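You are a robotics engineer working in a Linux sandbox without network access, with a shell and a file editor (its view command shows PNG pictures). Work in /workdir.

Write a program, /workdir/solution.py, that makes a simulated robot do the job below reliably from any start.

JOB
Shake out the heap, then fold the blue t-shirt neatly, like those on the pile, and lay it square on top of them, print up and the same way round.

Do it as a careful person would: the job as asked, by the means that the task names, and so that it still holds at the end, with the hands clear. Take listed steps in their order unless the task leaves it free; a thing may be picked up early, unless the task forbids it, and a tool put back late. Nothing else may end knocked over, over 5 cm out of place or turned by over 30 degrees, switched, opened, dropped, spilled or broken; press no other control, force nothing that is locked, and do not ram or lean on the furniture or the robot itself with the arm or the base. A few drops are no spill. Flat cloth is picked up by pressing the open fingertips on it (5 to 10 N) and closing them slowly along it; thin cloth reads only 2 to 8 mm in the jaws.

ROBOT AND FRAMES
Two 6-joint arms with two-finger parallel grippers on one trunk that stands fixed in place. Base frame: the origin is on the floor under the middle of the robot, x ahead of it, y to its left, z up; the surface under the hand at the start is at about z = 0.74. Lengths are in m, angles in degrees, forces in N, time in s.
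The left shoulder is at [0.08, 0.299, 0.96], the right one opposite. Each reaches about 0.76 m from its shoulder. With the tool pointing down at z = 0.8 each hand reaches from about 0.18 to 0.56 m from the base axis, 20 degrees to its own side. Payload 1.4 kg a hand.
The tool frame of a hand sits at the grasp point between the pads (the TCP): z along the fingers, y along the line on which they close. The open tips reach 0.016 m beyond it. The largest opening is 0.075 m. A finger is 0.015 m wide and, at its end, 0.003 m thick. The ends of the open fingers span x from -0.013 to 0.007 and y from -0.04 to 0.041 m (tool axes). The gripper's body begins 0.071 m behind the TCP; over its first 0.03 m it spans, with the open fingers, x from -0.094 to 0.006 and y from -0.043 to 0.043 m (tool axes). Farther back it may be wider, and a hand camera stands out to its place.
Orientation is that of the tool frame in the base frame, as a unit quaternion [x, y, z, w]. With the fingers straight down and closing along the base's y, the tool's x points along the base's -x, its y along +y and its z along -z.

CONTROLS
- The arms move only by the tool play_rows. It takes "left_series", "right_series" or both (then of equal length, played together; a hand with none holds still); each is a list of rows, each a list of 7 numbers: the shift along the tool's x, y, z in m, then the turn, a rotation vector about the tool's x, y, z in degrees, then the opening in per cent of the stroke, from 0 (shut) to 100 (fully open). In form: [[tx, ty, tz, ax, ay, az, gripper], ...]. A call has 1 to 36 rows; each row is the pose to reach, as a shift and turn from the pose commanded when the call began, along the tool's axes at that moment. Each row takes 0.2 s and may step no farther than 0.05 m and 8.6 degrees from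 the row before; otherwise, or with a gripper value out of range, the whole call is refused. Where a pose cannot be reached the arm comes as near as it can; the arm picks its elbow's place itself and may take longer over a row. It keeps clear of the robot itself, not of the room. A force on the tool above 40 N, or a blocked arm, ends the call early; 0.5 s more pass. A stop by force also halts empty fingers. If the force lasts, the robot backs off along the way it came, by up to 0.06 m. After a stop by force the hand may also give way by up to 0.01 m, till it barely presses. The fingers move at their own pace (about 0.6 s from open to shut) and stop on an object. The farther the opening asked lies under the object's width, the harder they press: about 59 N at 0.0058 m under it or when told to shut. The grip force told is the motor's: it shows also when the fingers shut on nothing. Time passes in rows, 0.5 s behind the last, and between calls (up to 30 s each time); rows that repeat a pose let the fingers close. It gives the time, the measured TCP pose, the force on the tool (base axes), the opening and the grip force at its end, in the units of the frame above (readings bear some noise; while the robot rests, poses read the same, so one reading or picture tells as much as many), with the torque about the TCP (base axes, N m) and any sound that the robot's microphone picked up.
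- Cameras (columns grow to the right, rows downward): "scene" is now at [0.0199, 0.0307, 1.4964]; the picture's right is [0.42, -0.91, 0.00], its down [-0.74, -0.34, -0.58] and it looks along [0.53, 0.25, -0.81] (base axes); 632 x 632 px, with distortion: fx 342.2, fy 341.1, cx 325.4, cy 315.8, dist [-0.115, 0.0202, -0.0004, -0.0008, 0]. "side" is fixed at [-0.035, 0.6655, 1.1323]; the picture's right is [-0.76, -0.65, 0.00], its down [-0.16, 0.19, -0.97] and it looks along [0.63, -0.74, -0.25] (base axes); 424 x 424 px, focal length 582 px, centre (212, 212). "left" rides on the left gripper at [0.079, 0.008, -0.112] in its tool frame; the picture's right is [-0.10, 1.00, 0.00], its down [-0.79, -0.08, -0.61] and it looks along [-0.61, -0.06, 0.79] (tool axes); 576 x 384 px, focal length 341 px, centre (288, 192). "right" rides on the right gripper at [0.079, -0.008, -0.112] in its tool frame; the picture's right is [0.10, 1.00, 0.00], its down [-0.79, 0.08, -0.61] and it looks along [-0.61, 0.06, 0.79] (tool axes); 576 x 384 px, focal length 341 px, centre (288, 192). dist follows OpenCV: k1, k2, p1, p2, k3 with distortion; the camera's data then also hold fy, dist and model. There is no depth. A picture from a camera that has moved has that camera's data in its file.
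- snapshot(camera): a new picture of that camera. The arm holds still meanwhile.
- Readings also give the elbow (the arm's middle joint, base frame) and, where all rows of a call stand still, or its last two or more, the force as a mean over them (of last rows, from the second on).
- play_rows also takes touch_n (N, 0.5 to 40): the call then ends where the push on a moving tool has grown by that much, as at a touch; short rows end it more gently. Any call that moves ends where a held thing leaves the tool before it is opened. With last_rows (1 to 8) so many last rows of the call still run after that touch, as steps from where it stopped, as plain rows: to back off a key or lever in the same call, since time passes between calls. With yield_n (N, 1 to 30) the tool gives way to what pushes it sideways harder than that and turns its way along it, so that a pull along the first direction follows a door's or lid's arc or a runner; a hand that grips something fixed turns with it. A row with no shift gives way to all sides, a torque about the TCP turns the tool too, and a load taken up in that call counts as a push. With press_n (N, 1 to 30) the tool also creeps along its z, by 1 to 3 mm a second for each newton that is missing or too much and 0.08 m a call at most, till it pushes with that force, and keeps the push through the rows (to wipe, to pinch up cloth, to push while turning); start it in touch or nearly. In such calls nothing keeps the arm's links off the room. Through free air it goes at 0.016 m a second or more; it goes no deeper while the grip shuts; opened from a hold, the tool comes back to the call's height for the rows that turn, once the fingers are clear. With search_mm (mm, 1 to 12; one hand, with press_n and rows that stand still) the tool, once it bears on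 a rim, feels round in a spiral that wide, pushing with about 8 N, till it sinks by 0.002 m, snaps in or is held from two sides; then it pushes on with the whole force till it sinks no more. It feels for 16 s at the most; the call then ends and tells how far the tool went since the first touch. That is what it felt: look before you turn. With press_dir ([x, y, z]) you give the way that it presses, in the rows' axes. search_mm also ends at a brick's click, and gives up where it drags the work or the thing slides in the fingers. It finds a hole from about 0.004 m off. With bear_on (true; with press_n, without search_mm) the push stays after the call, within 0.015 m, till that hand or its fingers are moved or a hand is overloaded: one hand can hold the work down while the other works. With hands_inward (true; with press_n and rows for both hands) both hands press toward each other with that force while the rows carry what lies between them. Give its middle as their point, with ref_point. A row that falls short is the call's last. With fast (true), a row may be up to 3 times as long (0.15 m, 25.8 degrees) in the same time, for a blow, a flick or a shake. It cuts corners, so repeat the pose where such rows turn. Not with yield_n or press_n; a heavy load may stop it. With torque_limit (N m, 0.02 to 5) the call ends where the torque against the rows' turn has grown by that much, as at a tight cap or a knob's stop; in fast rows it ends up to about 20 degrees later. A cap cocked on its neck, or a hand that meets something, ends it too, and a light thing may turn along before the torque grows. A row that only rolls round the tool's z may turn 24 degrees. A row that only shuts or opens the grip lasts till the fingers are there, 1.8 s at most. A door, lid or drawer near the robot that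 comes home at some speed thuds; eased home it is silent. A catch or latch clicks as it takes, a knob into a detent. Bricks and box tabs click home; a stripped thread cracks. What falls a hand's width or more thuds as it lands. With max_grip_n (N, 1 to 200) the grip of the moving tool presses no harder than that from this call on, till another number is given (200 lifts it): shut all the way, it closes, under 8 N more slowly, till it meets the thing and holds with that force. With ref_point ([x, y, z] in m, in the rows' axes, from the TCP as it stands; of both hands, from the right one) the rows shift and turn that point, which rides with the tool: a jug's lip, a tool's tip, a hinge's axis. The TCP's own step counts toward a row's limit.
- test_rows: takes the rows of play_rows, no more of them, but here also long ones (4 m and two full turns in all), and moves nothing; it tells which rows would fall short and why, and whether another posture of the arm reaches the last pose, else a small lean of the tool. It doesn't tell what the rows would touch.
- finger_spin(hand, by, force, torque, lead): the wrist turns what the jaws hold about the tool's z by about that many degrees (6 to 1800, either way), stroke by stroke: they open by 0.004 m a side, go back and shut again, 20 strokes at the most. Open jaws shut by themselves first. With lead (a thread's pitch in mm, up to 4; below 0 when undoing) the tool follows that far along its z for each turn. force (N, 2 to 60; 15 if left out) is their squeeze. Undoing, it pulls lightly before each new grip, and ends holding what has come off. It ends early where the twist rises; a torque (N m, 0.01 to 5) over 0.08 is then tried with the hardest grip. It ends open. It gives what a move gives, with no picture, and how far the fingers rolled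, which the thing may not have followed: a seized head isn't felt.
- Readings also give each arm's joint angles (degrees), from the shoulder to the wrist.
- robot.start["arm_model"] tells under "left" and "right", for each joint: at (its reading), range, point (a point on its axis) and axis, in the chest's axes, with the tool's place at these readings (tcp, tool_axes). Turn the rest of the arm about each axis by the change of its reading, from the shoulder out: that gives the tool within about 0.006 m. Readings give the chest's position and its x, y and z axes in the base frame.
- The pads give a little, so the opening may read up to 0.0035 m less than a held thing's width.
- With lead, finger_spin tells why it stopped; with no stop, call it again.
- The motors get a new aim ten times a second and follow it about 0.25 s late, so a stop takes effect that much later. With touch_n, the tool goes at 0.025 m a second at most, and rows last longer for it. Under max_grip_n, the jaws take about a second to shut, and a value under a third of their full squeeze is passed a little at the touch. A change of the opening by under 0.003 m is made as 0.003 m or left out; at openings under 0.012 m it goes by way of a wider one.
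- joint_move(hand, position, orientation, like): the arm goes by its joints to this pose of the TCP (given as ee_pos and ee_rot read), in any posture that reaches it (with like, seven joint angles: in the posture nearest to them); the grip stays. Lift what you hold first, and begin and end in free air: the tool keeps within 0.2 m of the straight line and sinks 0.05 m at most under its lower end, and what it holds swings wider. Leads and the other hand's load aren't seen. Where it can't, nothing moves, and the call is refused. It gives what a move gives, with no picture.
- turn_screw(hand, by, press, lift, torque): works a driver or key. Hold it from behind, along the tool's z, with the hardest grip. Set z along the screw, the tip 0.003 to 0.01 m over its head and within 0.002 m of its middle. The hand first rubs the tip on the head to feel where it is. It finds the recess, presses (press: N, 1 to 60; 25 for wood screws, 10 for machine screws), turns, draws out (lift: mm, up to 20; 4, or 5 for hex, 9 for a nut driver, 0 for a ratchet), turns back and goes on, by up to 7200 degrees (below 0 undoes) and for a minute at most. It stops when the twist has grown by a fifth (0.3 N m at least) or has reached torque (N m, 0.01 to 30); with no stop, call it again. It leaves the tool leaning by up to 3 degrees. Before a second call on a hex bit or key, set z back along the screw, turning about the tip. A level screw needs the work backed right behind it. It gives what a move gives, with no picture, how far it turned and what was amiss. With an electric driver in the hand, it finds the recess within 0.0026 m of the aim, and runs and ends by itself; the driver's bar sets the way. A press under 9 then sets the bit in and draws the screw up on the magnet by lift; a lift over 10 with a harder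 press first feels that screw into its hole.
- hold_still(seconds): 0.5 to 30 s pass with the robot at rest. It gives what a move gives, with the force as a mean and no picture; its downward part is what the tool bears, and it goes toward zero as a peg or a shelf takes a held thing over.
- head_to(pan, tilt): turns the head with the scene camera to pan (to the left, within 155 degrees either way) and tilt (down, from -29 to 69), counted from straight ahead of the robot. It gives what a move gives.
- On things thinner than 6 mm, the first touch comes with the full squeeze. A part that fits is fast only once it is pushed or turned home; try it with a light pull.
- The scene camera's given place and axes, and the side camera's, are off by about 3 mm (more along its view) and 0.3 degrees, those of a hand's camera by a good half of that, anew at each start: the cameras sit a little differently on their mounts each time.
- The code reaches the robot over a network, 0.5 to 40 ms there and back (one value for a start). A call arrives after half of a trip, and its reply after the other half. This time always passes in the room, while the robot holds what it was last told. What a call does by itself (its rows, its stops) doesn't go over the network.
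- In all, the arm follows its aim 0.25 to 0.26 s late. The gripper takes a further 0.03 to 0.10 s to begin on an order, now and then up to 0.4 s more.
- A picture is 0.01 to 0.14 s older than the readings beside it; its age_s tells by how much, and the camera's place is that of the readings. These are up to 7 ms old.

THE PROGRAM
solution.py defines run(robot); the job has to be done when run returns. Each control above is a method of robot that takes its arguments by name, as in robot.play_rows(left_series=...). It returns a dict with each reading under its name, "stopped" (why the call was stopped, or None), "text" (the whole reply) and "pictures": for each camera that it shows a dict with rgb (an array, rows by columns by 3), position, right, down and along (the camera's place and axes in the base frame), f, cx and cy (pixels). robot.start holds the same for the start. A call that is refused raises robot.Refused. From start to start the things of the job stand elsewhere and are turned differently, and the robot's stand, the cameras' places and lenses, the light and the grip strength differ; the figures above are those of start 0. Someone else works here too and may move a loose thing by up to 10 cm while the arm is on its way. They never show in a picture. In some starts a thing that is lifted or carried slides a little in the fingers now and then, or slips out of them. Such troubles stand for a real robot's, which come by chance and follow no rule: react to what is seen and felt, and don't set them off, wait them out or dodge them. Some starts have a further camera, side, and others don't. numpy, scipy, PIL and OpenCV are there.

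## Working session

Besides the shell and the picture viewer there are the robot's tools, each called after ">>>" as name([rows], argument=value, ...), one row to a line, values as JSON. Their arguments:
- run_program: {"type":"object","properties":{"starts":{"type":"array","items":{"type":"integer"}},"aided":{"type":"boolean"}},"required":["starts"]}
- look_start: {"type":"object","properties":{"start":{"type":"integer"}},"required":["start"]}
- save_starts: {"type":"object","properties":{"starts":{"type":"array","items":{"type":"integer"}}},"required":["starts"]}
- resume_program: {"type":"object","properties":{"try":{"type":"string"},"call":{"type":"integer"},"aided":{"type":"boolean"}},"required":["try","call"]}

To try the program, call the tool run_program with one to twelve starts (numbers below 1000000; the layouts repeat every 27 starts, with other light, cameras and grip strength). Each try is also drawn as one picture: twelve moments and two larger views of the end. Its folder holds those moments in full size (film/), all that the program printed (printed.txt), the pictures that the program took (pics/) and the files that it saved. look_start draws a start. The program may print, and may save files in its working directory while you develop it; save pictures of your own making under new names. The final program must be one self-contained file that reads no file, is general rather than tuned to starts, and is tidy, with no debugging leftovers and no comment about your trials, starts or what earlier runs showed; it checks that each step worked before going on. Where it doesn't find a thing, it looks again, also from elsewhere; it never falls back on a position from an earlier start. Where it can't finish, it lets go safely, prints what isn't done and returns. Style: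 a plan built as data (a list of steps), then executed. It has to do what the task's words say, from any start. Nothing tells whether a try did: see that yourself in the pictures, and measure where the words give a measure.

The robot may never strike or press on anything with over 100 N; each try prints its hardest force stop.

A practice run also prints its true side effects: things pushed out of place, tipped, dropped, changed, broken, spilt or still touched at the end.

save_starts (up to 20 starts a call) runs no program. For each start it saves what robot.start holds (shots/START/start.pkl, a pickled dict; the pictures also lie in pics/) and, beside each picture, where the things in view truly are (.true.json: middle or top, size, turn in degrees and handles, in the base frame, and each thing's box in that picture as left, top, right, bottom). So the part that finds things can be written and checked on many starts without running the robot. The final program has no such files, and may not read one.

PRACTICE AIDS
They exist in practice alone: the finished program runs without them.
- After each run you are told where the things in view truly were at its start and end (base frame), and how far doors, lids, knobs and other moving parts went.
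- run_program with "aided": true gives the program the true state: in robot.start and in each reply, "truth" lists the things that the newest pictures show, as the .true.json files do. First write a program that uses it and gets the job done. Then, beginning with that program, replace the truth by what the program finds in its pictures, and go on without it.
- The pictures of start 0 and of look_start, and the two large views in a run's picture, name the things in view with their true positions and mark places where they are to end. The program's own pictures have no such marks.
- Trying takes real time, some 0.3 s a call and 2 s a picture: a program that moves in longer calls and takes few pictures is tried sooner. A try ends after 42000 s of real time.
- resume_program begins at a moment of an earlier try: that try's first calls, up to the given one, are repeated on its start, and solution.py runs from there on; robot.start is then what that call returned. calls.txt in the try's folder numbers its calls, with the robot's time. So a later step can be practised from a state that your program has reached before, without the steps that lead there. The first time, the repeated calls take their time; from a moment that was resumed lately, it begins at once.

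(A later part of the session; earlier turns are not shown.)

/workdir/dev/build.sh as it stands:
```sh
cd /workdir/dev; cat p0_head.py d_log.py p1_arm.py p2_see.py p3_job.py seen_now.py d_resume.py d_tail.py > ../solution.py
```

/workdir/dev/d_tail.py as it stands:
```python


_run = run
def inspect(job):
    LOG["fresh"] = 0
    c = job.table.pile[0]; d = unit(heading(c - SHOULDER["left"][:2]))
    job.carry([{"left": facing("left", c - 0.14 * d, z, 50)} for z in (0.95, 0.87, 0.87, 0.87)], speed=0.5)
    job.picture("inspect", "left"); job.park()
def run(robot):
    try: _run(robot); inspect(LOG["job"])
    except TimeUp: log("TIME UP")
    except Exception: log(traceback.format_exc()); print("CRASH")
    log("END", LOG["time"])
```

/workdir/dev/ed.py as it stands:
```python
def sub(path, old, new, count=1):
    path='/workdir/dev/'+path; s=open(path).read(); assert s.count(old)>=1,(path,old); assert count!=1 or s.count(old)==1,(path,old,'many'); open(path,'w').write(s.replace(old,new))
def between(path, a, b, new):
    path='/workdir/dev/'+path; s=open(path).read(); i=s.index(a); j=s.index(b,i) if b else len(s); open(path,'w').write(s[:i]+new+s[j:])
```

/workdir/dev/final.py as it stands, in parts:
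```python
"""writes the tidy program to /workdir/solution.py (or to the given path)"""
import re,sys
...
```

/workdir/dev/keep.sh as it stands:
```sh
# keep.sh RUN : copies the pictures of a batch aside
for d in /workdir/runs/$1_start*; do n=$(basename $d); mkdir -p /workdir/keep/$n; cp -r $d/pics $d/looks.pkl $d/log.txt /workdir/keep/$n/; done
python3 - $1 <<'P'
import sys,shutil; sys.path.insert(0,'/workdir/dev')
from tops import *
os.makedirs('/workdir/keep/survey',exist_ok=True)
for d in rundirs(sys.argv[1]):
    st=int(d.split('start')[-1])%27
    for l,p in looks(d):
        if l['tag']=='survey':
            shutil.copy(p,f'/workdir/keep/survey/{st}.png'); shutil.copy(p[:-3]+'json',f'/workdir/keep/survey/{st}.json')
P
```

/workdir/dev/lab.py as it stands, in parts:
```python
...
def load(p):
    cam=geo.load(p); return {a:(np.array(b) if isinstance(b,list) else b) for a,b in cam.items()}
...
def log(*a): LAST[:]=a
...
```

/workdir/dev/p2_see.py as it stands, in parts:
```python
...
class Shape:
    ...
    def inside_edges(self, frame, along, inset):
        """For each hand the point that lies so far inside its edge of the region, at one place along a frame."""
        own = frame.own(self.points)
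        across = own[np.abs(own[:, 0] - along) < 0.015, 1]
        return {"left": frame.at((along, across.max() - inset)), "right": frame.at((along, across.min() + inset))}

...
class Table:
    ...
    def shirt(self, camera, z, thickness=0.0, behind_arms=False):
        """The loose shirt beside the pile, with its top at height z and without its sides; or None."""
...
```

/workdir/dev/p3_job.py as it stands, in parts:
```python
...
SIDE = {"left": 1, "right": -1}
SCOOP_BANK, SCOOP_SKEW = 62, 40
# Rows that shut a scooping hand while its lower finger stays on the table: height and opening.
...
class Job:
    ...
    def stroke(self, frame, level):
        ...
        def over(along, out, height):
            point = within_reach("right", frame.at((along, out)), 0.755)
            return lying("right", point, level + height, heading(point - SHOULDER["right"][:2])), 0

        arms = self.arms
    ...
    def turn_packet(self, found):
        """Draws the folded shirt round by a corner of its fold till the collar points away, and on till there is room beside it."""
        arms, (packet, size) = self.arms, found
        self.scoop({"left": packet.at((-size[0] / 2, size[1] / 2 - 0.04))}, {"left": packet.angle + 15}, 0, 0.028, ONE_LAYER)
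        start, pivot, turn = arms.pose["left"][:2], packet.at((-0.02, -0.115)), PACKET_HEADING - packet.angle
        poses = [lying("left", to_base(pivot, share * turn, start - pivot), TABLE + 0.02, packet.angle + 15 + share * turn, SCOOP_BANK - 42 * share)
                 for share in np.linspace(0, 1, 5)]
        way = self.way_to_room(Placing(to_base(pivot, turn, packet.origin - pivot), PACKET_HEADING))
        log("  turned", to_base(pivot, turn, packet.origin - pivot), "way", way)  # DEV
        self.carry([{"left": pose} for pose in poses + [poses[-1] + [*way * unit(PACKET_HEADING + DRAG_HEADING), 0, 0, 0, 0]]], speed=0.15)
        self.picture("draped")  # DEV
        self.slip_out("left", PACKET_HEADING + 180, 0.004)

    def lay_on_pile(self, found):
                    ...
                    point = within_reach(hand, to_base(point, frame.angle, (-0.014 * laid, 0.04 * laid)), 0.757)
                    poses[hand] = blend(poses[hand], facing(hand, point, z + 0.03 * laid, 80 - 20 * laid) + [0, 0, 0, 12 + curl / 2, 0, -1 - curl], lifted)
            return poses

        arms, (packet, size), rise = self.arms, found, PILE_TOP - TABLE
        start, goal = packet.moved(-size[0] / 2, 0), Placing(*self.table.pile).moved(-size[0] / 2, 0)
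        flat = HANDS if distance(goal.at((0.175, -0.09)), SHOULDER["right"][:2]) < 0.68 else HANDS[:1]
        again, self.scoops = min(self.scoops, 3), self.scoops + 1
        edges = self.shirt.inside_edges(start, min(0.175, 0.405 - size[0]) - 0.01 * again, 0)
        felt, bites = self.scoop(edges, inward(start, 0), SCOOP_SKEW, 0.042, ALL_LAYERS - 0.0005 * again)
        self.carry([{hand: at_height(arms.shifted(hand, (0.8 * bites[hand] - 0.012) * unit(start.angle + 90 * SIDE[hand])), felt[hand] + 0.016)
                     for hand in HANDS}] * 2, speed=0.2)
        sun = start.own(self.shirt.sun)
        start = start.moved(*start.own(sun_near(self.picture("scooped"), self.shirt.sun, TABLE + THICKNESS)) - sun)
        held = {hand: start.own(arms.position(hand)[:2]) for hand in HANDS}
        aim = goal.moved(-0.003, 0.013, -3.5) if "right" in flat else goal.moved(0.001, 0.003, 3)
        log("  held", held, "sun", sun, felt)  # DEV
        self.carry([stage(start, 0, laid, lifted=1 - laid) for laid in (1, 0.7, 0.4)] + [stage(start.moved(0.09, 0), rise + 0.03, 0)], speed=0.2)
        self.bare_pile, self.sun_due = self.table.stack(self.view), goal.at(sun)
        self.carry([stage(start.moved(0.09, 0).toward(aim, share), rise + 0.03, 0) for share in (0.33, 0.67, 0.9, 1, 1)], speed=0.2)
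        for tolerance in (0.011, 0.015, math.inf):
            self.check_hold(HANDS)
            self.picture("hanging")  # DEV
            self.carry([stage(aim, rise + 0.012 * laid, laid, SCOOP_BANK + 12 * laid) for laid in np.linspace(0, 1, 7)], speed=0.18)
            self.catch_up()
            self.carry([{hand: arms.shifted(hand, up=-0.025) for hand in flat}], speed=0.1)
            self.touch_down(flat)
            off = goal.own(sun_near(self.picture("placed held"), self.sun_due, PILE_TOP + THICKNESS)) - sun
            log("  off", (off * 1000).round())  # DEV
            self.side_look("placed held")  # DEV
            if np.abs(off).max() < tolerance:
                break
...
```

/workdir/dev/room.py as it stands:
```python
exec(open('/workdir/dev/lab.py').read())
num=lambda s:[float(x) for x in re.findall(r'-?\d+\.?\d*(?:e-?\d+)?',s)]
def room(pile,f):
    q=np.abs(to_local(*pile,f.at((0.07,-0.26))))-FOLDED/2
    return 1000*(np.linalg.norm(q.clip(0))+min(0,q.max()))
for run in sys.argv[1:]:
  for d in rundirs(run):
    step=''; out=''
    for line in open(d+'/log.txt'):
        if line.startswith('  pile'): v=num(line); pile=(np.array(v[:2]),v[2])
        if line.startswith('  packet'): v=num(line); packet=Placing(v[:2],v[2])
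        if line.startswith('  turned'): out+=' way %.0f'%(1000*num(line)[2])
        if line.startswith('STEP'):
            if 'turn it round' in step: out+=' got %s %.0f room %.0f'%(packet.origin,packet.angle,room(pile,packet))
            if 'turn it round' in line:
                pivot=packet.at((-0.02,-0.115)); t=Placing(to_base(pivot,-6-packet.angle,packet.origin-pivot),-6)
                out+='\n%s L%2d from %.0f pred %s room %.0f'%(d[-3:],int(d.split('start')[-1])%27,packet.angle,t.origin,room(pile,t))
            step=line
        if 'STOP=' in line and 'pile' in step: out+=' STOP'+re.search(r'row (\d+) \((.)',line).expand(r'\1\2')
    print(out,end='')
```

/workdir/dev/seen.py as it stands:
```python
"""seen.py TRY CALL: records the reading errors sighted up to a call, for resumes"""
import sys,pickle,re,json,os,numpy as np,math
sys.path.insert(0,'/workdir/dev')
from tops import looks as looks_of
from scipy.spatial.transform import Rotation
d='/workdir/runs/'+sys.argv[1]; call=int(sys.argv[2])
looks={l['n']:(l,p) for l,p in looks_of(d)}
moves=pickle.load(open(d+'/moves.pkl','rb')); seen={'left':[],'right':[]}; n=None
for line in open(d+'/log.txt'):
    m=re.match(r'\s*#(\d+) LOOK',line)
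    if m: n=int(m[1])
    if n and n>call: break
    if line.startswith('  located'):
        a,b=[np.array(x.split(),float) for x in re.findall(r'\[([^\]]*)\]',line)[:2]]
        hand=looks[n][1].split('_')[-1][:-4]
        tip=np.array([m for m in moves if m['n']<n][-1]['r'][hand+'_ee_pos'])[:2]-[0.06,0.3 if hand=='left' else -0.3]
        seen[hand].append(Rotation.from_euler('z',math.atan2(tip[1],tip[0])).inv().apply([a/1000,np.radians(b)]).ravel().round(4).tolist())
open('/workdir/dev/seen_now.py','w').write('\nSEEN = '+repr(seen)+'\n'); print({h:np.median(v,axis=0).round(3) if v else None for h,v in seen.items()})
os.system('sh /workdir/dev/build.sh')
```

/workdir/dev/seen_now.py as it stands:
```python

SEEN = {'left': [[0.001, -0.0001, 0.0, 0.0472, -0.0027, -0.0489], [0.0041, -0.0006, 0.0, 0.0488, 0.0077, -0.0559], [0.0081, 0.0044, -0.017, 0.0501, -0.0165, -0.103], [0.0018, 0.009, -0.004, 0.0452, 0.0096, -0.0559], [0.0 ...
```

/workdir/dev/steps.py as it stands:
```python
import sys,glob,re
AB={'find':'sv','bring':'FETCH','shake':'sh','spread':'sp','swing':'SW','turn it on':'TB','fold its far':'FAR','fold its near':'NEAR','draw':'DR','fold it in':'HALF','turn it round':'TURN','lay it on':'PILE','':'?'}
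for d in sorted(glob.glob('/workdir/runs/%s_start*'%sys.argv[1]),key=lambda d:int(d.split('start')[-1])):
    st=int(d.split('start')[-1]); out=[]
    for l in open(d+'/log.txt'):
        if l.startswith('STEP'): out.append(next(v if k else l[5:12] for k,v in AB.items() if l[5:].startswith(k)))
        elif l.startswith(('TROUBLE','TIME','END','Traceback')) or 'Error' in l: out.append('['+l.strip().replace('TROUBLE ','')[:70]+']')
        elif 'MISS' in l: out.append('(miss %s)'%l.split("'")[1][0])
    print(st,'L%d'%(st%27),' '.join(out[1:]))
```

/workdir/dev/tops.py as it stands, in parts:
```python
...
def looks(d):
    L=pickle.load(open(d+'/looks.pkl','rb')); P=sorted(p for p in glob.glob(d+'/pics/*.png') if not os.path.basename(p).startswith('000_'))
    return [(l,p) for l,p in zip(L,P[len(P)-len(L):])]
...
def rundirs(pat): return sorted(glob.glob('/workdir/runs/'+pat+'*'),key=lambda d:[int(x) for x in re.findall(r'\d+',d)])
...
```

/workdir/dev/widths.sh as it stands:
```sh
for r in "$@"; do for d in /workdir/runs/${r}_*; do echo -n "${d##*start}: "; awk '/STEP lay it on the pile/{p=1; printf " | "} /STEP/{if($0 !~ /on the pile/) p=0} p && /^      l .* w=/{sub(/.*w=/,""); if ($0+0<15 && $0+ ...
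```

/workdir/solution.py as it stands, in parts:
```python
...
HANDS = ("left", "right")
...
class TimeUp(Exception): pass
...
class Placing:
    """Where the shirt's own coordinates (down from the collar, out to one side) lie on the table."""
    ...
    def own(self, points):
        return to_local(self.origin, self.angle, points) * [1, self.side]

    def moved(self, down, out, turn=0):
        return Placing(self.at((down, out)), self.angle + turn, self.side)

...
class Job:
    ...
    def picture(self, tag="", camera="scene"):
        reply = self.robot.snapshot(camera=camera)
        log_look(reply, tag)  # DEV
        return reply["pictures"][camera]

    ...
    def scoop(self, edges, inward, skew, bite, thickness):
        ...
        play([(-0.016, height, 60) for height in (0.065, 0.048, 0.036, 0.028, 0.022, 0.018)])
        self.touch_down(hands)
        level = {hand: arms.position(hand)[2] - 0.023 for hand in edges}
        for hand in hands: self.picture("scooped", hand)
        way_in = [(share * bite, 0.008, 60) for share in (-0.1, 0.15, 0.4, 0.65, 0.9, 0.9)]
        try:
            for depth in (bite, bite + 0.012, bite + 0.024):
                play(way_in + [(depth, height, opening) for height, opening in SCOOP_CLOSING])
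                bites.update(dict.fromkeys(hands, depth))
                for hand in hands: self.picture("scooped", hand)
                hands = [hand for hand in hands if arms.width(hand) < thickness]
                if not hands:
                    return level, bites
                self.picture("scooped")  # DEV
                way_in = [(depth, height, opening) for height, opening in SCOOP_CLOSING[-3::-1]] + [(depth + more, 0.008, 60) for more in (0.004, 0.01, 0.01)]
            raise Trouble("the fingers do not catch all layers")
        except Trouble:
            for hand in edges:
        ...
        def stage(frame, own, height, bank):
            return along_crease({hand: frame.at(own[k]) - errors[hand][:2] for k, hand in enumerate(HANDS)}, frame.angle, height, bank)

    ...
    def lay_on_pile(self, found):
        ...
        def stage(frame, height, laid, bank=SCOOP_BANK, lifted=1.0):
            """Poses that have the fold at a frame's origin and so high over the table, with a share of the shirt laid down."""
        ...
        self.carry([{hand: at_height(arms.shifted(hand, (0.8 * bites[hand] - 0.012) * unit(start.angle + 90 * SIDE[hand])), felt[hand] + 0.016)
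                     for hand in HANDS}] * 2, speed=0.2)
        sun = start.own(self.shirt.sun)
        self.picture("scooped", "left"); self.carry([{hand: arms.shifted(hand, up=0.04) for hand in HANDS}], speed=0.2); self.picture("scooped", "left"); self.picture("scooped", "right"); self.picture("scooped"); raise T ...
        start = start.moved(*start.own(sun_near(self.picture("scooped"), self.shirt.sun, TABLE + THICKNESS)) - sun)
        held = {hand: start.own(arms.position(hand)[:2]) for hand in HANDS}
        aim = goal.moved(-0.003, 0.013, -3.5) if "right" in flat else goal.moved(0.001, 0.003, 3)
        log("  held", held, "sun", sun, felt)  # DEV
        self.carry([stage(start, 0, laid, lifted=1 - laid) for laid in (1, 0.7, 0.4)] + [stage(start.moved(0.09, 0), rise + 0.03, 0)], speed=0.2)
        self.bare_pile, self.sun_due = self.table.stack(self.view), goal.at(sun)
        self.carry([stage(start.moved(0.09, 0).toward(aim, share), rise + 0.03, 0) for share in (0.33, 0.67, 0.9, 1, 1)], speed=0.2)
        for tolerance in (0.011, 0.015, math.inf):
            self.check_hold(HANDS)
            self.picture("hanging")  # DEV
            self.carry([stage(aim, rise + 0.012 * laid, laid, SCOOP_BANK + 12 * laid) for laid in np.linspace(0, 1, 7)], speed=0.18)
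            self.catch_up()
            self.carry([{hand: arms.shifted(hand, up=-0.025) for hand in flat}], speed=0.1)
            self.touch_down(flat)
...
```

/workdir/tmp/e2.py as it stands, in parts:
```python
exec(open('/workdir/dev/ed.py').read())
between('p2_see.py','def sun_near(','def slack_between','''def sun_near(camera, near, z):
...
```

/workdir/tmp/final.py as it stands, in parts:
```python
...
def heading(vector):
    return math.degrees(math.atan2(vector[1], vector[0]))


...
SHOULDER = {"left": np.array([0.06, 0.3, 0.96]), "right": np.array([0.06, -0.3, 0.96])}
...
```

```bash
cd /workdir && cat > dev/exp.py <<'EOF'
"""exp.py 'old=>new' ...: builds, stops after the lift, and applies replacements"""
import sys,os
os.system('sh /workdir/dev/build.sh'); s=open('/workdir/solution.py').read()
def rep(a,b):
    global s; assert a in s,a; s=s.replace(a,b)
rep('''                bites.update(dict.fromkeys(hands, depth))
''','''                bites.update(dict.fromkeys(hands, depth)); self.picture("scooped")
''')
rep(''' + [stage(start.moved(0.09, 0), rise + 0.03, 0)], speed=0.2)
''',''' + [stage(start.moved(0.09, 0), rise + 0.03, 0)] * 2, speed=0.2); self.picture("scooped"); raise TimeUp()
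''')
for a in sys.argv[1:]: rep(*a.split('=>'))
open('/workdir/solution.py','w').write(s+'\n# EXP '+repr(sys.argv[1:])+'\n')
EOF
cat > dev/expres.py <<'EOF'
exec(open('/workdir/dev/lab.py').read())
for run in sys.argv[1:]:
 for d in rundirs(run):
  M=pickle.load(open(d+'/moves.pkl','rb')); out=''; first=None
  for line in open(d+'/log.txt'):
    if line.startswith('  packet'): v=[float(x) for x in re.findall(r'-?\d+\.?\d*(?:e-?\d+)?',line)]
    if line.startswith('STEP lay it on'): pk=Placing(v[:2],v[2]).moved(-v[3]/2,0); break
  for l in pickle.load(open(d+'/looks.pkl','rb')):
    t=[t for t in l['truth'] or [] if t['name']=='blue t-shirt']
    if l['tag'] in('scooped','heap') and t:
        H=np.array(t[0]['own_corners'][:2]); H=1000*np.column_stack([pk.own(H[:,:2]),H[:,2]]); m=[m for m in M if m['n']<l['n']]
        if first is None: first=H; continue
        o=' | w %.1f/%.1f H1 %s H2 %s'%(*[1000*m[-1]['r'][h+'_gripper_width'] for h in HANDS],*(H-first)[:,1:].round().astype(int).tolist())
        if not out.endswith(o): out+=o
  print(d.split('/')[-1],[a.split('=>')[1] for a in eval(open(d+'/solution.py').read().split('# EXP')[1])],'STOPS %d'%sum(bool(m['r']['stopped']) for m in M),out)
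EOF
python3 dev/exp.py 'SCOOP_SKEW = 62=>SCOOP_SKEW = 68'
```

```text
(no output)
```

>>> resume_program(try="047_start258", call=120, aided=true)

```text
start 258: the program ran to its end; ended at 213 s after 14 calls; force stops 0; side effects: open day tee is still touched; picture: runs/053_start258/film.png
truly, at the start (base frame, m): blue t-shirt middle [0.383, 0.284, 0.777], its own corners (two of the hem, then the upper outer ends) [[0.423, 0.341, 0.742], [0.412, 0.288, 0.742], [0.312, 0.199, 0.741], [0.348, 0.339, 0.745]], the middle of its top edge [0.355, 0.265, 0.797], 17% lying open
truly, at the end (base frame, m): blue t-shirt middle [0.405, 0.122, 0.93], its own corners (two of the hem, then the upper outer ends) [[0.457, 0.158, 0.982], [0.437, 0.089, 0.989], [0.411, 0.066, 0.899], [0.389, 0.106, 0.946]], the middle of its top edge [0.469, 0.12, 0.994], 13% lying open; folded blue t-shirt middle [0.73, -0.143, 0.783], turned -31.0 degrees; folded blue t-shirt middle [0.723, -0.145, 0.762], turned -34.0 degrees; shirt board middle [0.724, -0.151, 0.746], turned -33.0 degrees
```

```bash
cd /workdir && python3 dev/exp.py 'min(0.175, 0.405=>min(0.16, 0.405'
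```

```text
(no output)
```

>>> resume_program(try="047_start258", call=120, aided=true)

```text
start 258: the program ran to its end; ended at 213 s after 14 calls; force stops 0; side effects: open day tee is still touched; picture: runs/054_start258/film.png
truly, at the start (base frame, m): blue t-shirt middle [0.383, 0.284, 0.777], its own corners (two of the hem, then the upper outer ends) [[0.423, 0.341, 0.742], [0.412, 0.288, 0.742], [0.312, 0.199, 0.741], [0.348, 0.339, 0.745]], the middle of its top edge [0.355, 0.265, 0.797], 17% lying open
truly, at the end (base frame, m): blue t-shirt middle [0.404, 0.131, 0.933], its own corners (two of the hem, then the upper outer ends) [[0.466, 0.165, 0.973], [0.441, 0.097, 0.983], [0.412, 0.08, 0.902], [0.389, 0.104, 0.959]], the middle of its top edge [0.477, 0.123, 0.982], 13% lying open; folded blue t-shirt middle [0.73, -0.143, 0.783], turned -31.0 degrees; folded blue t-shirt middle [0.723, -0.145, 0.762], turned -34.0 degrees; shirt board middle [0.724, -0.151, 0.746], turned -33.0 degrees
```

```bash
cd /workdir && python3 dev/exp.py 'SCOOP_SKEW = 62=>SCOOP_SKEW = 55'
```

```text
(no output)
```

>>> resume_program(try="047_start258", call=120, aided=true)

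```text
start 258: the program ran to its end; ended at 303 s after 81 calls; force stops 5, the hardest at 40 N; side effects: none; picture: runs/055_start258/film.png
truly, at the start (base frame, m): blue t-shirt middle [0.383, 0.284, 0.777], its own corners (two of the hem, then the upper outer ends) [[0.423, 0.341, 0.742], [0.412, 0.288, 0.742], [0.312, 0.199, 0.741], [0.348, 0.339, 0.745]], the middle of its top edge [0.355, 0.265, 0.797], 17% lying open
truly, at the end (base frame, m): blue t-shirt middle [0.477, 0.124, 0.753], its own corners (two of the hem, then the upper outer ends) [[0.589, 0.145, 0.752], [0.566, 0.081, 0.756], [0.446, 0.086, 0.757], [0.498, 0.099, 0.764]], the middle of its top edge [0.604, 0.106, 0.742], 28% lying open
Could not lay it on the pile: stopped in row 7 (left hand): the force on the tool passed its limit at 40 N (the readings are from after the stop); the commanded pose is now the measured one.
Could not lay it on the pile: stopped in row 7 (left hand): the force on the tool passed its limit at 40 N (the readings are from after the stop); the commanded pose is now the measured one.
Could not lay it on the pile: stopped in row 5 (right hand): the force on the tool passed its limit at 40 N (the readings are from after the stop); the commanded pose is now the measured one.
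Could not lay it on the pile: stopped in row 4 (right hand): the force on the tool passed its limit at 40 N (the readings are from after the stop); the commanded pose is now the measured one.
Could not lay it on the pile: stopped in row 7 (left hand): the force on the tool passed its limit at 40 N (the readings are from after the stop); the commanded pose is now the measured one.
```

```bash
cd /workdir && python3 dev/expres.py 053 054 055; python3 dev/scoops.py 053 054 055
```

```text
053_start258 ['SCOOP_SKEW = 68'] STOPS 0  | w 6.8/7.6 H1 [-18, 8] H2 [0, 0] | w 6.8/7.6 H1 [-8, 2] H2 [-12, 0] | w 6.8/7.4 H1 [-5, 230] H2 [-11, 233]
054_start258 ['min(0.16, 0.405'] STOPS 0  | w 7.6/8.4 H1 [-5, 1] H2 [-1, 2] | w 7.6/8.4 H1 [-1, 1] H2 [-7, -2] | w 7.6/8.0 H1 [3, 221] H2 [-3, 227]
055_start258 ['SCOOP_SKEW = 55'] STOPS 5 
053_start258 l touch 772 bank 69 closed -11 bank 69 went 61 w  6.8  err [0. 0. 0. 0. 0. 0.] 
054_start258 l touch 771 bank 64 closed -11 bank 63 went 59 w  7.6  err [0. 0. 0. 0. 0. 0.] 
053_start258 r touch 768 bank 68 closed -12 bank 69 went 55 w  7.6  err [0. 0. 0. 0. 0. 0.] 
054_start258 r touch 766 bank 62 closed -11 bank 63 went 57 w  8.4  err [0. 0. 0. 0. 0. 0.] 
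```

```bash
cd /workdir && cat > tmp/e3.py <<'EOF'
exec(open('/workdir/dev/ed.py').read())
sub('p3_job.py','SCOOP_SKEW = 62, 40','SCOOP_SKEW = 66, 40')
sub('p3_job.py','SCOOP_BANK + 12 * laid','SCOOP_BANK + 8 * laid')
sub('p3_job.py','SCOOP_BANK - 42 * share','SCOOP_BANK - 46 * share')
sub('p3_job.py','''heading(point - SHOULDER["right"][:2])), 0
''','''heading(point - SHOULDER["right"][:2]), 62), 0
''')
sub('p3_job.py','''        edges = self.shirt.inside_edges(start, min(0.175, 0.405 - size[0]) - 0.01 * again, 0)
''','''        sun = start.own(self.shirt.sun)  # the farther it lies from the fold, the shorter is the lower half
        edges = self.shirt.inside_edges(start, min(0.175, 0.212 - 0.7 * sun[0]) - 0.01 * (again % 2), 0)
''')
sub('p3_job.py','''        sun = start.own(self.shirt.sun)
''','')
EOF
python3 tmp/e3.py; sed -i 's/^        sun = start.own(self.shirt.sun)$//' dev/exp.py; sh dev/build.sh; timeout 550 python3 dev/mock2.py 0,20,15,25,3 | cut -c150-300; python3 dev/exp.py 'SCOOP_SKEW = 66=>SCOOP_SKEW = 66'
```

```text
a22 g34 | turn ok 19s cpu0.1 d0 a8 g35 | pile ok 35s cpu0.3 d0 a12 g35 | LAYOUT 0 flat [0.46 0.38] -88.0 down [0.5  0.35] -76.0 strip [0.41 0.33] -76.0
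a22 g34 | turn ok 19s cpu0.1 d0 a8 g35 | pile ok 35s cpu0.4 d0 a12 g35 | LAYOUT 20 flat [0.43 0.38] -88.0 down [0.47 0.34] -76.0 strip [0.41 0.33] -76.
0 a30 g35 | turn ok 19s cpu0.1 d15 a18 g35 | pile ok 70s cpu0.8 d15 a22 g35 | LAYOUT 15 flat [0.36 0.46] -72.0 down [0.44 0.43] -70.0 strip [0.36 0.37]
6 a30 g35 | turn ok 19s cpu0.2 d15 a19 g35 | pile ok 70s cpu0.9 d15 a25 g35 | LAYOUT 25 flat [0.36 0.46] -72.0 down [0.43 0.45] -68.0 strip [0.35 0.39]
a22 g34 | turn ok 19s cpu0.3 d0 a8 g35 | pile ok 35s cpu0.7 d0 a12 g35 | LAYOUT 3 flat [0.45 0.38] -86.0 down [0.5  0.36] -76.0 strip [0.41 0.34] -76.0
```

>>> resume_program(try="047_start258", call=120, aided=true)

```text
start 258: the program ran to its end; ended at 218 s after 14 calls; force stops 0; side effects: open day tee is still touched; picture: runs/056_start258/film.png
truly, at the start (base frame, m): blue t-shirt middle [0.383, 0.284, 0.777], its own corners (two of the hem, then the upper outer ends) [[0.423, 0.341, 0.742], [0.412, 0.288, 0.742], [0.312, 0.199, 0.741], [0.348, 0.339, 0.745]], the middle of its top edge [0.355, 0.265, 0.797], 17% lying open
truly, at the end (base frame, m): blue t-shirt middle [0.405, 0.129, 0.934], its own corners (two of the hem, then the upper outer ends) [[0.467, 0.162, 0.978], [0.44, 0.094, 0.989], [0.412, 0.076, 0.901], [0.39, 0.103, 0.959]], the middle of its top edge [0.476, 0.12, 0.986], 13% lying open; folded blue t-shirt middle [0.73, -0.143, 0.783], turned -31.0 degrees; folded blue t-shirt middle [0.723, -0.145, 0.762], turned -34.0 degrees; shirt board middle [0.724, -0.151, 0.746], turned -33.0 degrees
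```

```bash
cd /workdir && python3 dev/seen.py 047_start256 132; python3 dev/exp.py 'SCOOP_SKEW = 66=>SCOOP_SKEW = 66'
```

```text
{'left': array([ 0.   ,  0.006, -0.   , -0.045, -0.001,  0.065]), 'right': array([ 0.001, -0.002, -0.009, -0.02 ,  0.028,  0.018])}
```

>>> resume_program(try="047_start256", call=132, aided=true)

```text
start 256: the program ran to its end; ended at 236 s after 21 calls; force stops 0; side effects: open day tee is still touched; picture: runs/057_start256/film.png
truly, at the start (base frame, m): blue t-shirt middle [0.383, 0.284, 0.777], its own corners (two of the hem, then the upper outer ends) [[0.423, 0.341, 0.742], [0.412, 0.288, 0.742], [0.312, 0.199, 0.741], [0.348, 0.339, 0.745]], the middle of its top edge [0.355, 0.265, 0.797], 17% lying open
truly, at the end (base frame, m): blue t-shirt middle [0.357, 0.17, 0.947], its own corners (two of the hem, then the upper outer ends) [[0.432, 0.212, 0.95], [0.389, 0.146, 0.976], [0.351, 0.15, 0.939], [0.337, 0.181, 0.942]], the middle of its top edge [0.402, 0.194, 0.998], 14% lying open
```

```bash
cd /workdir && python3 dev/expres.py 056 057; python3 dev/scoops.py 056 057
```

```text
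056_start258 ['SCOOP_SKEW = 66'] STOPS 0  | w 8.0/7.6 H1 [-10, 2] H2 [-1, 2] | w 8.0/7.6 H1 [-3, 1] H2 [-8, -2] | w 8.0/7.4 H1 [0, 226] H2 [-6, 233]
057_start256 ['SCOOP_SKEW = 66'] STOPS 0  | w 4.2/7.0 H1 [1, 1] H2 [2, -1] | w 4.8/7.0 H1 [-3, 1] H2 [2, -1] | w 7.0/7.0 H1 [-9, 3] H2 [2, -1] | w 7.0/7.0 H1 [-1, 1] H2 [-3, -1] | w 7.0/6.7 H1 [5, 203] H2 [7, 226]
056_start258 l touch 772 bank 68 closed -13 bank 67 went 61 w  8.0  err [0. 0. 0. 0. 0. 0.] 
057_start256 l touch 751 bank 66 closed -12 bank 67 went 55 w  4.2  err [0. 0. 0. 0. 0. 0.] 
056_start258 r touch 767 bank 66 closed -12 bank 67 went 56 w  7.6  err [0. 0. 0. 0. 0. 0.] 
057_start256 r touch 776 bank 68 closed -13 bank 67 went 54 w  7.0  err [0. 0. 0. 0. 0. 0.] 
```

```bash
cd /workdir && sh dev/build.sh && grep -c "EXP" solution.py; cp dev/p3_job.py dev/p3_058_old.py; cp dev/p2_see.py dev/p2_058_old.py
```

```text
0
```

>>> run_program(starts=[271,276,277,280,282,284,286,288,289,290,291,294], aided=true)

```text
start 271: the program ran to its end; ended at 281 s after 164 calls; force stops 0; side effects: none; picture: runs/058_start271/film.png
truly, at the start (base frame, m): blue t-shirt middle [0.448, 0.26, 0.777], its own corners (two of the hem, then the upper outer ends) [[0.38, 0.248, 0.742], [0.425, 0.278, 0.742], [0.559, 0.27, 0.741], [0.434, 0.197, 0.745]], the middle of its top edge [0.482, 0.253, 0.797], 16% lying open; folded blue t-shirt middle [0.436, -0.306, 0.783], turned -104.0 degrees; folded blue t-shirt middle [0.431, -0.299, 0.762], turned -107.0 degrees; shirt board middle [0.426, -0.302, 0.746], turned -105.0 degrees
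truly, at the end (base frame, m): blue t-shirt middle [0.425, -0.3, 0.808], its own corners (two of the hem, then the upper outer ends) [[0.539, -0.269, 0.795], [0.501, -0.368, 0.804], [0.401, -0.348, 0.8], [0.412, -0.226, 0.802]], the middle of its top edge [0.543, -0.324, 0.795], 29% lying open; folded blue t-shirt middle [0.436, -0.306, 0.783], turned -104.0 degrees; folded blue t-shirt middle [0.431, -0.299, 0.762], turned -107.0 degrees; shirt board middle [0.426, -0.302, 0.746], turned -105.0 degrees

start 276: the program ran to its end; ended at 228 s after 150 calls; force stops 0; side effects: none; picture: runs/058_start276/film.png
truly, at the start (base frame, m): blue t-shirt middle [0.47, 0.261, 0.775], its own corners (two of the hem, then the upper outer ends) [[0.475, 0.342, 0.742], [0.493, 0.266, 0.741], [0.372, 0.244, 0.741], [0.543, 0.322, 0.743]], the middle of its top edge [0.417, 0.17, 0.741], 17% lying open; folded blue t-shirt middle [0.441, -0.328, 0.783], turned -109.0 degrees; folded blue t-shirt middle [0.437, -0.321, 0.762], turned -111.0 degrees; shirt board middle [0.431, -0.323, 0.746], turned -110.0 degrees
truly, at the end (base frame, m): blue t-shirt middle [0.429, -0.321, 0.81], its own corners (two of the hem, then the upper outer ends) [[0.525, -0.29, 0.801], [0.506, -0.396, 0.804], [0.451, -0.322, 0.812], [0.409, -0.335, 0.809]], the middle of its top edge [0.538, -0.356, 0.798], 27% lying open; folded blue t-shirt middle [0.441, -0.328, 0.783], turned -109.0 degrees; folded blue t-shirt middle [0.437, -0.321, 0.762], turned -111.0 degrees; shirt board middle [0.431, -0.323, 0.746], turned -110.0 degrees

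start 277: the program ran to its end; ended at 236 s after 149 calls; force stops 0; side effects: none; picture: runs/058_start277/film.png
truly, at the start (base frame, m): blue t-shirt middle [0.52, 0.311, 0.775], its own corners (two of the hem, then the upper outer ends) [[0.525, 0.392, 0.742], [0.543, 0.316, 0.741], [0.422, 0.294, 0.741], [0.593, 0.372, 0.743]], the middle of its top edge [0.467, 0.22, 0.741], 17% lying open; folded blue t-shirt middle [0.476, -0.274, 0.783], turned -79.0 degrees; folded blue t-shirt middle [0.469, -0.27, 0.762], turned -82.0 degrees; shirt board middle [0.465, -0.275, 0.746], turned -80.0 degrees
truly, at the end (base frame, m): blue t-shirt middle [0.463, -0.272, 0.809], its own corners (two of the hem, then the upper outer ends) [[0.554, -0.211, 0.795], [0.574, -0.323, 0.805], [0.429, -0.345, 0.807], [0.454, -0.21, 0.802]], the middle of its top edge [0.572, -0.252, 0.808], 27% lying open; folded blue t-shirt middle [0.476, -0.273, 0.783], turned -79.0 degrees

start 280: the program ran to its end; ended at 270 s after 162 calls; force stops 0; side effects: none; picture: runs/058_start280/film.png
truly, at the start (base frame, m): blue t-shirt middle [0.448, 0.31, 0.777], its own corners (two of the hem, then the upper outer ends) [[0.38, 0.298, 0.742], [0.425, 0.327, 0.742], [0.559, 0.32, 0.741], [0.434, 0.247, 0.745]], the middle of its top edge [0.482, 0.303, 0.797], 16% lying open; folded blue t-shirt middle [0.401, -0.295, 0.783], turned -94.0 degrees; folded blue t-shirt middle [0.395, -0.289, 0.762], turned -97.0 degrees; shirt board middle [0.39, -0.293, 0.746], turned -95.0 degrees
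truly, at the end (base frame, m): blue t-shirt middle [0.383, -0.296, 0.809], its own corners (two of the hem, then the upper outer ends) [[0.489, -0.245, 0.803], [0.488, -0.337, 0.802], [0.329, -0.369, 0.808], [0.395, -0.32, 0.805]], the middle of its top edge [0.5, -0.33, 0.796], 28% lying open; folded blue t-shirt middle [0.401, -0.295, 0.783], turned -94.0 degrees; folded blue t-shirt middle [0.395, -0.289, 0.762], turned -97.0 degrees; shirt board middle [0.39, -0.293, 0.746], turned -95.0 degrees

start 282: the program ran to its end; ended at 931 s after 501 calls; force stops 0; side effects: none; picture: runs/058_start282/film.png
truly, at the start (base frame, m): blue t-shirt middle [0.498, 0.26, 0.777], its own corners (two of the hem, then the upper outer ends) [[0.43, 0.248, 0.742], [0.475, 0.277, 0.742], [0.609, 0.27, 0.741], [0.484, 0.197, 0.745]], the middle of its top edge [0.532, 0.253, 0.797], 16% lying open; folded blue t-shirt middle [0.468, -0.272, 0.783], turned -76.0 degrees; folded blue t-shirt middle [0.461, -0.268, 0.762], turned -79.0 degrees; shirt board middle [0.458, -0.273, 0.746], turned -77.0 degrees
truly, at the end (base frame, m): blue t-shirt middle [0.452, -0.278, 0.81], its own corners (two of the hem, then the upper outer ends) [[0.549, -0.203, 0.795], [0.551, -0.288, 0.803], [0.459, -0.366, 0.811], [0.395, -0.241, 0.802]], the middle of its top edge [0.571, -0.249, 0.795], 27% lying open; folded blue t-shirt middle [0.468, -0.271, 0.783], turned -76.0 degrees; folded blue t-shirt middle [0.461, -0.268, 0.762], turned -79.0 degrees; shirt board middle [0.458, -0.273, 0.746], turned -77.0 degrees
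Could not fold its near side in: the right hand has lost the cloth.

start 284: the program ran to its end; ended at 232 s after 155 calls; force stops 0; side effects: none; picture: runs/058_start284/film.png
truly, at the start (base frame, m): blue t-shirt middle [0.47, 0.311, 0.775], its own corners (two of the hem, then the upper outer ends) [[0.475, 0.391, 0.742], [0.493, 0.316, 0.741], [0.372, 0.294, 0.741], [0.543, 0.372, 0.743]], the middle of its top edge [0.417, 0.22, 0.741], 17% lying open; folded blue t-shirt middle [0.394, -0.287, 0.783], turned -90.0 degrees; folded blue t-shirt middle [0.388, -0.282, 0.762], turned -92.0 degrees; shirt board middle [0.383, -0.286, 0.746], turned -91.0 degrees
truly, at the end (base frame, m): blue t-shirt middle [0.389, -0.29, 0.807], its own corners (two of the hem, then the upper outer ends) [[0.514, -0.25, 0.801], [0.503, -0.322, 0.804], [0.344, -0.358, 0.808], [0.388, -0.327, 0.819]], the middle of its top edge [0.501, -0.281, 0.801], 27% lying open; folded blue t-shirt middle [0.394, -0.287, 0.783], turned -90.0 degrees; folded blue t-shirt middle [0.388, -0.281, 0.762], turned -92.0 degrees; shirt board middle [0.383, -0.286, 0.746], turned -91.0 degrees

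start 286: the program ran to its end; ended at 264 s after 161 calls; force stops 0; side effects: none; picture: runs/058_start286/film.png
truly, at the start (base frame, m): blue t-shirt middle [0.498, 0.26, 0.777], its own corners (two of the hem, then the upper outer ends) [[0.43, 0.248, 0.742], [0.475, 0.277, 0.742], [0.609, 0.27, 0.741], [0.484, 0.197, 0.745]], the middle of its top edge [0.532, 0.253, 0.797], 16% lying open; folded blue t-shirt middle [0.498, -0.261, 0.783], turned -64.0 degrees; folded blue t-shirt middle [0.49, -0.259, 0.762], turned -66.0 degrees; shirt board middle [0.488, -0.264, 0.746], turned -65.0 degrees
truly, at the end (base frame, m): blue t-shirt middle [0.482, -0.276, 0.807], its own corners (two of the hem, then the upper outer ends) [[0.568, -0.187, 0.795], [0.603, -0.299, 0.804], [0.483, -0.349, 0.812], [0.499, -0.307, 0.818]], the middle of its top edge [0.583, -0.229, 0.796], 27% lying open

start 288: the program ran to its end; ended at 220 s after 137 calls; force stops 0; side effects: none; picture: runs/058_start288/film.png
truly, at the start (base frame, m): blue t-shirt middle [0.47, 0.311, 0.775], its own corners (two of the hem, then the upper outer ends) [[0.475, 0.391, 0.742], [0.493, 0.316, 0.741], [0.372, 0.294, 0.741], [0.543, 0.372, 0.743]], the middle of its top edge [0.417, 0.22, 0.741], 17% lying open; folded blue t-shirt middle [0.397, -0.284, 0.783], turned -90.0 degrees; folded blue t-shirt middle [0.391, -0.279, 0.762], turned -93.0 degrees; shirt board middle [0.387, -0.283, 0.746], turned -91.0 degrees
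truly, at the end (base frame, m): blue t-shirt middle [0.386, -0.281, 0.808], its own corners (two of the hem, then the upper outer ends) [[0.502, -0.231, 0.795], [0.483, -0.313, 0.804], [0.381, -0.322, 0.802], [0.387, -0.302, 0.819]], the middle of its top edge [0.504, -0.29, 0.795], 28% lying open; folded blue t-shirt middle [0.398, -0.283, 0.783], turned -90.0 degrees; folded blue t-shirt middle [0.391, -0.277, 0.762], turned -92.0 degrees; shirt board middle [0.387, -0.283, 0.746], turned -91.0 degrees

start 289: the program ran to its end; ended at 253 s after 161 calls; force stops 0; side effects: none; picture: runs/058_start289/film.png
truly, at the start (base frame, m): blue t-shirt middle [0.5, 0.278, 0.775], its own corners (two of the hem, then the upper outer ends) [[0.496, 0.198, 0.742], [0.477, 0.274, 0.741], [0.598, 0.295, 0.741], [0.427, 0.218, 0.743]], the middle of its top edge [0.553, 0.37, 0.741], 17% lying open; folded blue t-shirt middle [0.465, -0.294, 0.783], turned -89.0 degrees; folded blue t-shirt middle [0.459, -0.289, 0.762], turned -91.0 degrees; shirt board middle [0.455, -0.293, 0.746], turned -90.0 degrees
truly, at the end (base frame, m): blue t-shirt middle [0.454, -0.303, 0.81], its own corners (two of the hem, then the upper outer ends) [[0.531, -0.243, 0.795], [0.561, -0.349, 0.811], [0.407, -0.367, 0.807], [0.45, -0.285, 0.798]], the middle of its top edge [0.558, -0.297, 0.795], 27% lying open; folded blue t-shirt middle [0.465, -0.294, 0.783], turned -89.0 degrees

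start 290: the program ran to its end; ended at 797 s after 424 calls; force stops 0; side effects: none; picture: runs/058_start290/film.png
truly, at the start (base frame, m): blue t-shirt middle [0.448, 0.31, 0.777], its own corners (two of the hem, then the upper outer ends) [[0.38, 0.298, 0.742], [0.425, 0.327, 0.742], [0.559, 0.32, 0.741], [0.434, 0.247, 0.745]], the middle of its top edge [0.482, 0.303, 0.797], 16% lying open; folded blue t-shirt middle [0.437, -0.294, 0.783], turned -93.0 degrees; folded blue t-shirt middle [0.431, -0.288, 0.762], turned -95.0 degrees; shirt board middle [0.426, -0.292, 0.746], turned -94.0 degrees
truly, at the end (base frame, m): blue t-shirt middle [0.425, -0.292, 0.811], its own corners (two of the hem, then the upper outer ends) [[0.495, -0.229, 0.795], [0.525, -0.336, 0.799], [0.435, -0.337, 0.815], [0.423, -0.316, 0.824]], the middle of its top edge [0.52, -0.312, 0.795], 26% lying open; folded blue t-shirt middle [0.437, -0.294, 0.783], turned -93.0 degrees; folded blue t-shirt middle [0.431, -0.288, 0.762], turned -95.0 degrees; shirt board middle [0.426, -0.292, 0.746], turned -94.0 degrees

start 291: the program ran to its end; ended at 242 s after 148 calls; force stops 0; side effects: none; picture: runs/058_start291/film.png
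truly, at the start (base frame, m): blue t-shirt middle [0.47, 0.311, 0.775], its own corners (two of the hem, then the upper outer ends) [[0.475, 0.392, 0.742], [0.493, 0.316, 0.741], [0.372, 0.294, 0.741], [0.543, 0.372, 0.743]], the middle of its top edge [0.417, 0.22, 0.741], 17% lying open; folded blue t-shirt middle [0.437, -0.292, 0.783], turned -70.0 degrees; folded blue t-shirt middle [0.429, -0.289, 0.762], turned -73.0 degrees; shirt board middle [0.427, -0.294, 0.746], turned -71.0 degrees
truly, at the end (base frame, m): blue t-shirt middle [0.422, -0.299, 0.808], its own corners (two of the hem, then the upper outer ends) [[0.5, -0.219, 0.796], [0.534, -0.308, 0.809], [0.394, -0.372, 0.809], [0.461, -0.33, 0.818]], the middle of its top edge [0.536, -0.254, 0.795], 28% lying open; folded blue t-shirt middle [0.437, -0.292, 0.783], turned -70.0 degrees; folded blue t-shirt middle [0.429, -0.288, 0.762], turned -72.0 degrees; shirt board middle [0.427, -0.294, 0.746], turned -71.0 degrees

start 294: the program ran to its end; ended at 271 s after 161 calls; force stops 0; side effects: none; picture: runs/058_start294/film.png
truly, at the start (base frame, m): blue t-shirt middle [0.45, 0.278, 0.775], its own corners (two of the hem, then the upper outer ends) [[0.446, 0.198, 0.742], [0.427, 0.274, 0.741], [0.548, 0.295, 0.741], [0.377, 0.218, 0.743]], the middle of its top edge [0.503, 0.37, 0.741], 17% lying open; folded blue t-shirt middle [0.45, -0.296, 0.783], turned -92.0 degrees; folded blue t-shirt middle [0.444, -0.29, 0.762], turned -94.0 degrees; shirt board middle [0.439, -0.294, 0.746], turned -93.0 degrees
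truly, at the end (base frame, m): blue t-shirt middle [0.442, -0.296, 0.808], its own corners (two of the hem, then the upper outer ends) [[0.562, -0.245, 0.795], [0.538, -0.316, 0.809], [0.386, -0.365, 0.803], [0.431, -0.309, 0.804]], the middle of its top edge [0.558, -0.297, 0.8], 26% lying open; folded blue t-shirt middle [0.451, -0.296, 0.783], turned -92.0 degrees; folded blue t-shirt middle [0.445, -0.29, 0.762], turned -94.0 degrees; shirt board middle [0.439, -0.294, 0.746], turned -93.0 degrees
```

```bash
cd /workdir; sh dev/keep.sh 058; python3 dev/steps.py 058; python3 dev/judge.py 058 | grep "final\|start"; python3 dev/shift.py 058; echo; python3 dev/room.py 058; echo; sh dev/widths.sh 058
```

```text
271 L1 sh sp sp SW TB (miss l) FAR NEAR HALF TURN PILE [END 281.3]
276 L6 sh sp sp SW FAR NEAR DR HALF TURN PILE [END 228.4]
277 L7 sh sp sp SW FAR NEAR DR HALF TURN PILE [END 235.7]
280 L10 sh sp sp sp SW FAR (miss l) NEAR HALF TURN PILE [END 269.8]
282 L12 sh sp sp sp sp sp sp sp sp sp (miss l) sp sp SW SW SW FAR sp sp SW TB (miss l) FAR NEAR [the right hand has lost the cloth] sp sp sp SW sp SW FAR NEAR DR HALF TURN PILE [END 930.9]
284 L14 sh sp sp SW FAR NEAR DR HALF TURN PILE [END 232.2]
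286 L16 sh sp sp SW TB FAR NEAR DR HALF TURN PILE [END 264.2]
288 L18 sh sp SW FAR NEAR DR HALF TURN PILE [END 220.2]
289 L19 sh sp sp SW TB FAR NEAR DR HALF TURN PILE [END 253.1]
290 L20 sh sp sp sp sp sp SW sp SW TB SW sp SW SW sp sp sp sp sp sp sp sp SW (miss r) FAR NEAR DR HALF TURN PILE [END 797.3]
291 L21 sh sp sp SW FAR NEAR DR HALF TURN PILE [END 242.3]
294 L24 sh sp sp SW TB FAR NEAR DR HALF TURN PILE [END 270.5]
058_start271
   final corners [[-120, -105], [-103, 116], [86, -94], [112, 99]] neck [108   8] hem [[91, 61], [78, -44]] high 40 mean 15
058_start276
   final corners [[-115, -103], [-116, 110], [86, -102], [92, 97]] neck [101   5] hem [[67, 63], [84, -43]] high 39 mean 17
058_start277
   final corners [[-108, -94], [-114, 118], [100, -86], [87, 110]] neck [98  2] hem [[88, 46], [87, -68]] high 42 mean 16
058_start280
   final corners [[-119, -94], [-113, 119], [87, -115], [92, 83]] neck [101 -28] hem [[84, 56], [90, -36]] high 43 mean 16
058_start282
   final corners [[-113, -103], [-114, 98], [100, -87], [94, 91]] neck [105  -4] hem [[95, 46], [76, -37]] high 43 mean 17
058_start284
   final corners [[-109, -100], [-99, 111], [110, -102], [115, 97]] neck [107   6] hem [[120, 37], [109, -35]] high 40 mean 14
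058_start286
   final corners [[-128, -82], [-99, 132], [73, -102], [94, 103]] neck [93 11] hem [[97, 55], [82, -61]] high 45 mean 14
058_start288
   final corners [[-121, -98], [-117, 108], [107, -88], [102, 95]] neck [106  -7] hem [[104, 52], [85, -30]] high 36 mean 15
058_start289
   final corners [[-106, -114], [-114, 99], [94, -104], [92, 102]] neck [93 -5] hem [[67, 50], [95, -57]] high 42 mean 17
058_start290
   final corners [[-112, -101], [-108, 110], [106, -100], [88, 97]] neck [ 84 -14] hem [[55, 68], [90, -37]] high 47 mean 18
058_start291
   final corners [[-122, -100], [-112, 113], [84, -103], [99, 98]] neck [106   2] hem [[84, 47], [86, -48]] high 38 mean 15
058_start294
   final corners [[-106, -110], [-110, 105], [106, -75], [102, 101]] neck [107   3] hem [[109, 55], [88, -17]] high 42 mean 15

271 L 1 shift  -4 strip -72 packet [0.523 0.003] -79 -> [0.442 0.114] -3 gap 211 w 7.3/6.9
276 L 6 shift   2 strip -67 packet [0.51  0.022] -74 -> [0.423 0.113] -14 gap 204 w 7.0/8.1
277 L 7 shift  12 strip -62 packet [0.528 0.034] -69 -> [0.424 0.139] -9 gap 188 w 7.5/7.0
280 L10 shift -20 strip -72 packet [0.505 0.002] -70 -> [0.408 0.082] -12 gap 163 w 7.0/6.2
282 L12 shift   1 strip -60 packet [0.554 0.034] -59 -> [0.423 0.141] -4 gap 190 w 5.6/8.3 7.4/8.1
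284 L14 shift  15 strip -63 packet [0.515 0.019] -74 -> [0.423 0.126] -6 gap 195 w 6.3/8.4
286 L16 shift  11 strip -66 packet [0.54  0.013] -75 -> [0.432 0.124] -5 gap 161 w 7.7/7.4
288 L18 shift  -8 strip -66 packet [0.521 0.016] -75 -> [0.423 0.119] -8 gap 185 w 7.8/7.4
289 L19 shift   8 strip -66 packet [0.541 0.009] -74 -> [0.439 0.117] -10 gap 193 w 7.2/6.4
290 L20 shift -14 strip -65 packet [0.535 0.016] -72 -> [0.437 0.115] -17 gap 184 w 6.2/7.3
291 L21 shift   8 strip -63 packet [0.528 0.018] -64 -> [0.404 0.122] -9 gap 178 w 7.1/7.1
294 L24 shift   0 strip -68 packet [ 0.498 -0.005] -74 -> [0.417 0.09 ] -7 gap 170 w 5.8/6.8

271 L 1 from -79 pred [0.438 0.113] room 53 way 0 got [0.442 0.114] -3 room 60
276 L 6 from -74 pred [0.426 0.122] room 74 way 0 got [0.423 0.113] -14 room 50
277 L 7 from -69 pred [0.445 0.124] room 19 way 30 got [0.424 0.139] -9 room 39
280 L10 from -70 pred [0.422 0.094] room 26 way 10 got [0.408 0.082] -12 room 8
282 L12 from -59 pred [0.477 0.105] room -8 way 70 got [0.423 0.141] -4 room 38
284 L14 from -74 pred [0.431 0.118] room 32 way 20 got [0.423 0.126] -6 room 40
286 L16 from -75 pred [0.456 0.115] room 5 way 30 got [0.432 0.124] -5 room 22
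288 L18 from -75 pred [0.437 0.118] room 31 way 20 got [0.423 0.119] -8 room 30
289 L19 from -74 pred [0.457 0.11 ] room 33 way 20 got [0.439 0.117] -10 room 39
290 L20 from -72 pred [0.451 0.111] room 34 way 20 got [0.437 0.115] -17 room 32
291 L21 from -64 pred [0.448 0.097] room -4 way 50 got [0.404 0.122] -9 room 37
294 L24 from -74 pred [0.414 0.096] room 21 way 0 got [0.417 0.09 ] -7 room 15
271:  | l7.3 r6.9 ; l7.2 H l7.0 l7.2 r7.0 r6.9 l7.0 
276:  | l7.0 r8.1 ; H 
277:  | l7.5 r7.0 ; H 
280:  | l7.0 r6.2 ; H l6.8 
282:  | l5.6 r8.3 ; l7.4 r8.1 ; l7.2 H 
284:  | l6.3 r8.4 ; H 
286:  | l7.7 r7.4 ; l7.6 H 
288:  | l7.4 r7.4 l7.8 ; l7.4 r7.0 H 
289:  | l7.2 r6.4 ; H 
290:  | l6.2 r7.4 r7.3 ; H 
291:  | l6.8 r7.1 l7.1 ; l6.8 H 
294:  | l5.8 r6.8 ; H 
```

```bash
cd /workdir && LAST=1 S=400 C=4 python3 dev/all.py 058 "final" 271 276 277 280 282 284 286 288 289 290 291 294; grep -H "stack over\|  off" runs/058*/log.txt | cut -c15-18,27-
```

```text
271/  off [ 7. -1.]
271/  stack overhang 0.019 sun 0.0060 added 0.0069 [0.    0.003]
276/  off [-1.  3.]
276/  stack overhang 0.000 sun 0.0058 added 0.0041 [-0.004  0.005]
277/  off [5. 1.]
277/  stack overhang 0.018 sun 0.0064 added 0.0054 [0.    0.005]
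280/  off [1. 0.]
280/  stack overhang 0.015 sun 0.0061 added 0.0054 [-0.002  0.002]
282/  off [-0. -4.]
282/  stack overhang 0.000 sun 0.0055 added 0.0060 [-0.002 -0.003]
284/  off [7. 4.]
284/  stack overhang 0.000 sun 0.0059 added 0.0061 [0.006 0.004]
286/  off [-0.  5.]
286/  stack overhang 0.007 sun 0.0059 added 0.0041 [-0.007  0.009]
288/  off [-1.  1.]
288/  stack overhang 0.003 sun 0.0064 added 0.0053 [-0.002  0.003]
289/  off [ 1. -9.]
289/  stack overhang 0.012 sun 0.0063 added 0.0078 [-0.002 -0.006]
290/  off [2. 7.]
290/  stack overhang 0.000 sun 0.0064 added 0.0034 [0.    0.008]
291/  off [-1.  1.]
291/  stack overhang 0.000 sun 0.0059 added 0.0056 [-0.004  0.003]
294/  off [ 7. -2.]
294/  stack overhang 0.000 sun 0.0060 added 0.0072 [0.005 0.   ]
```

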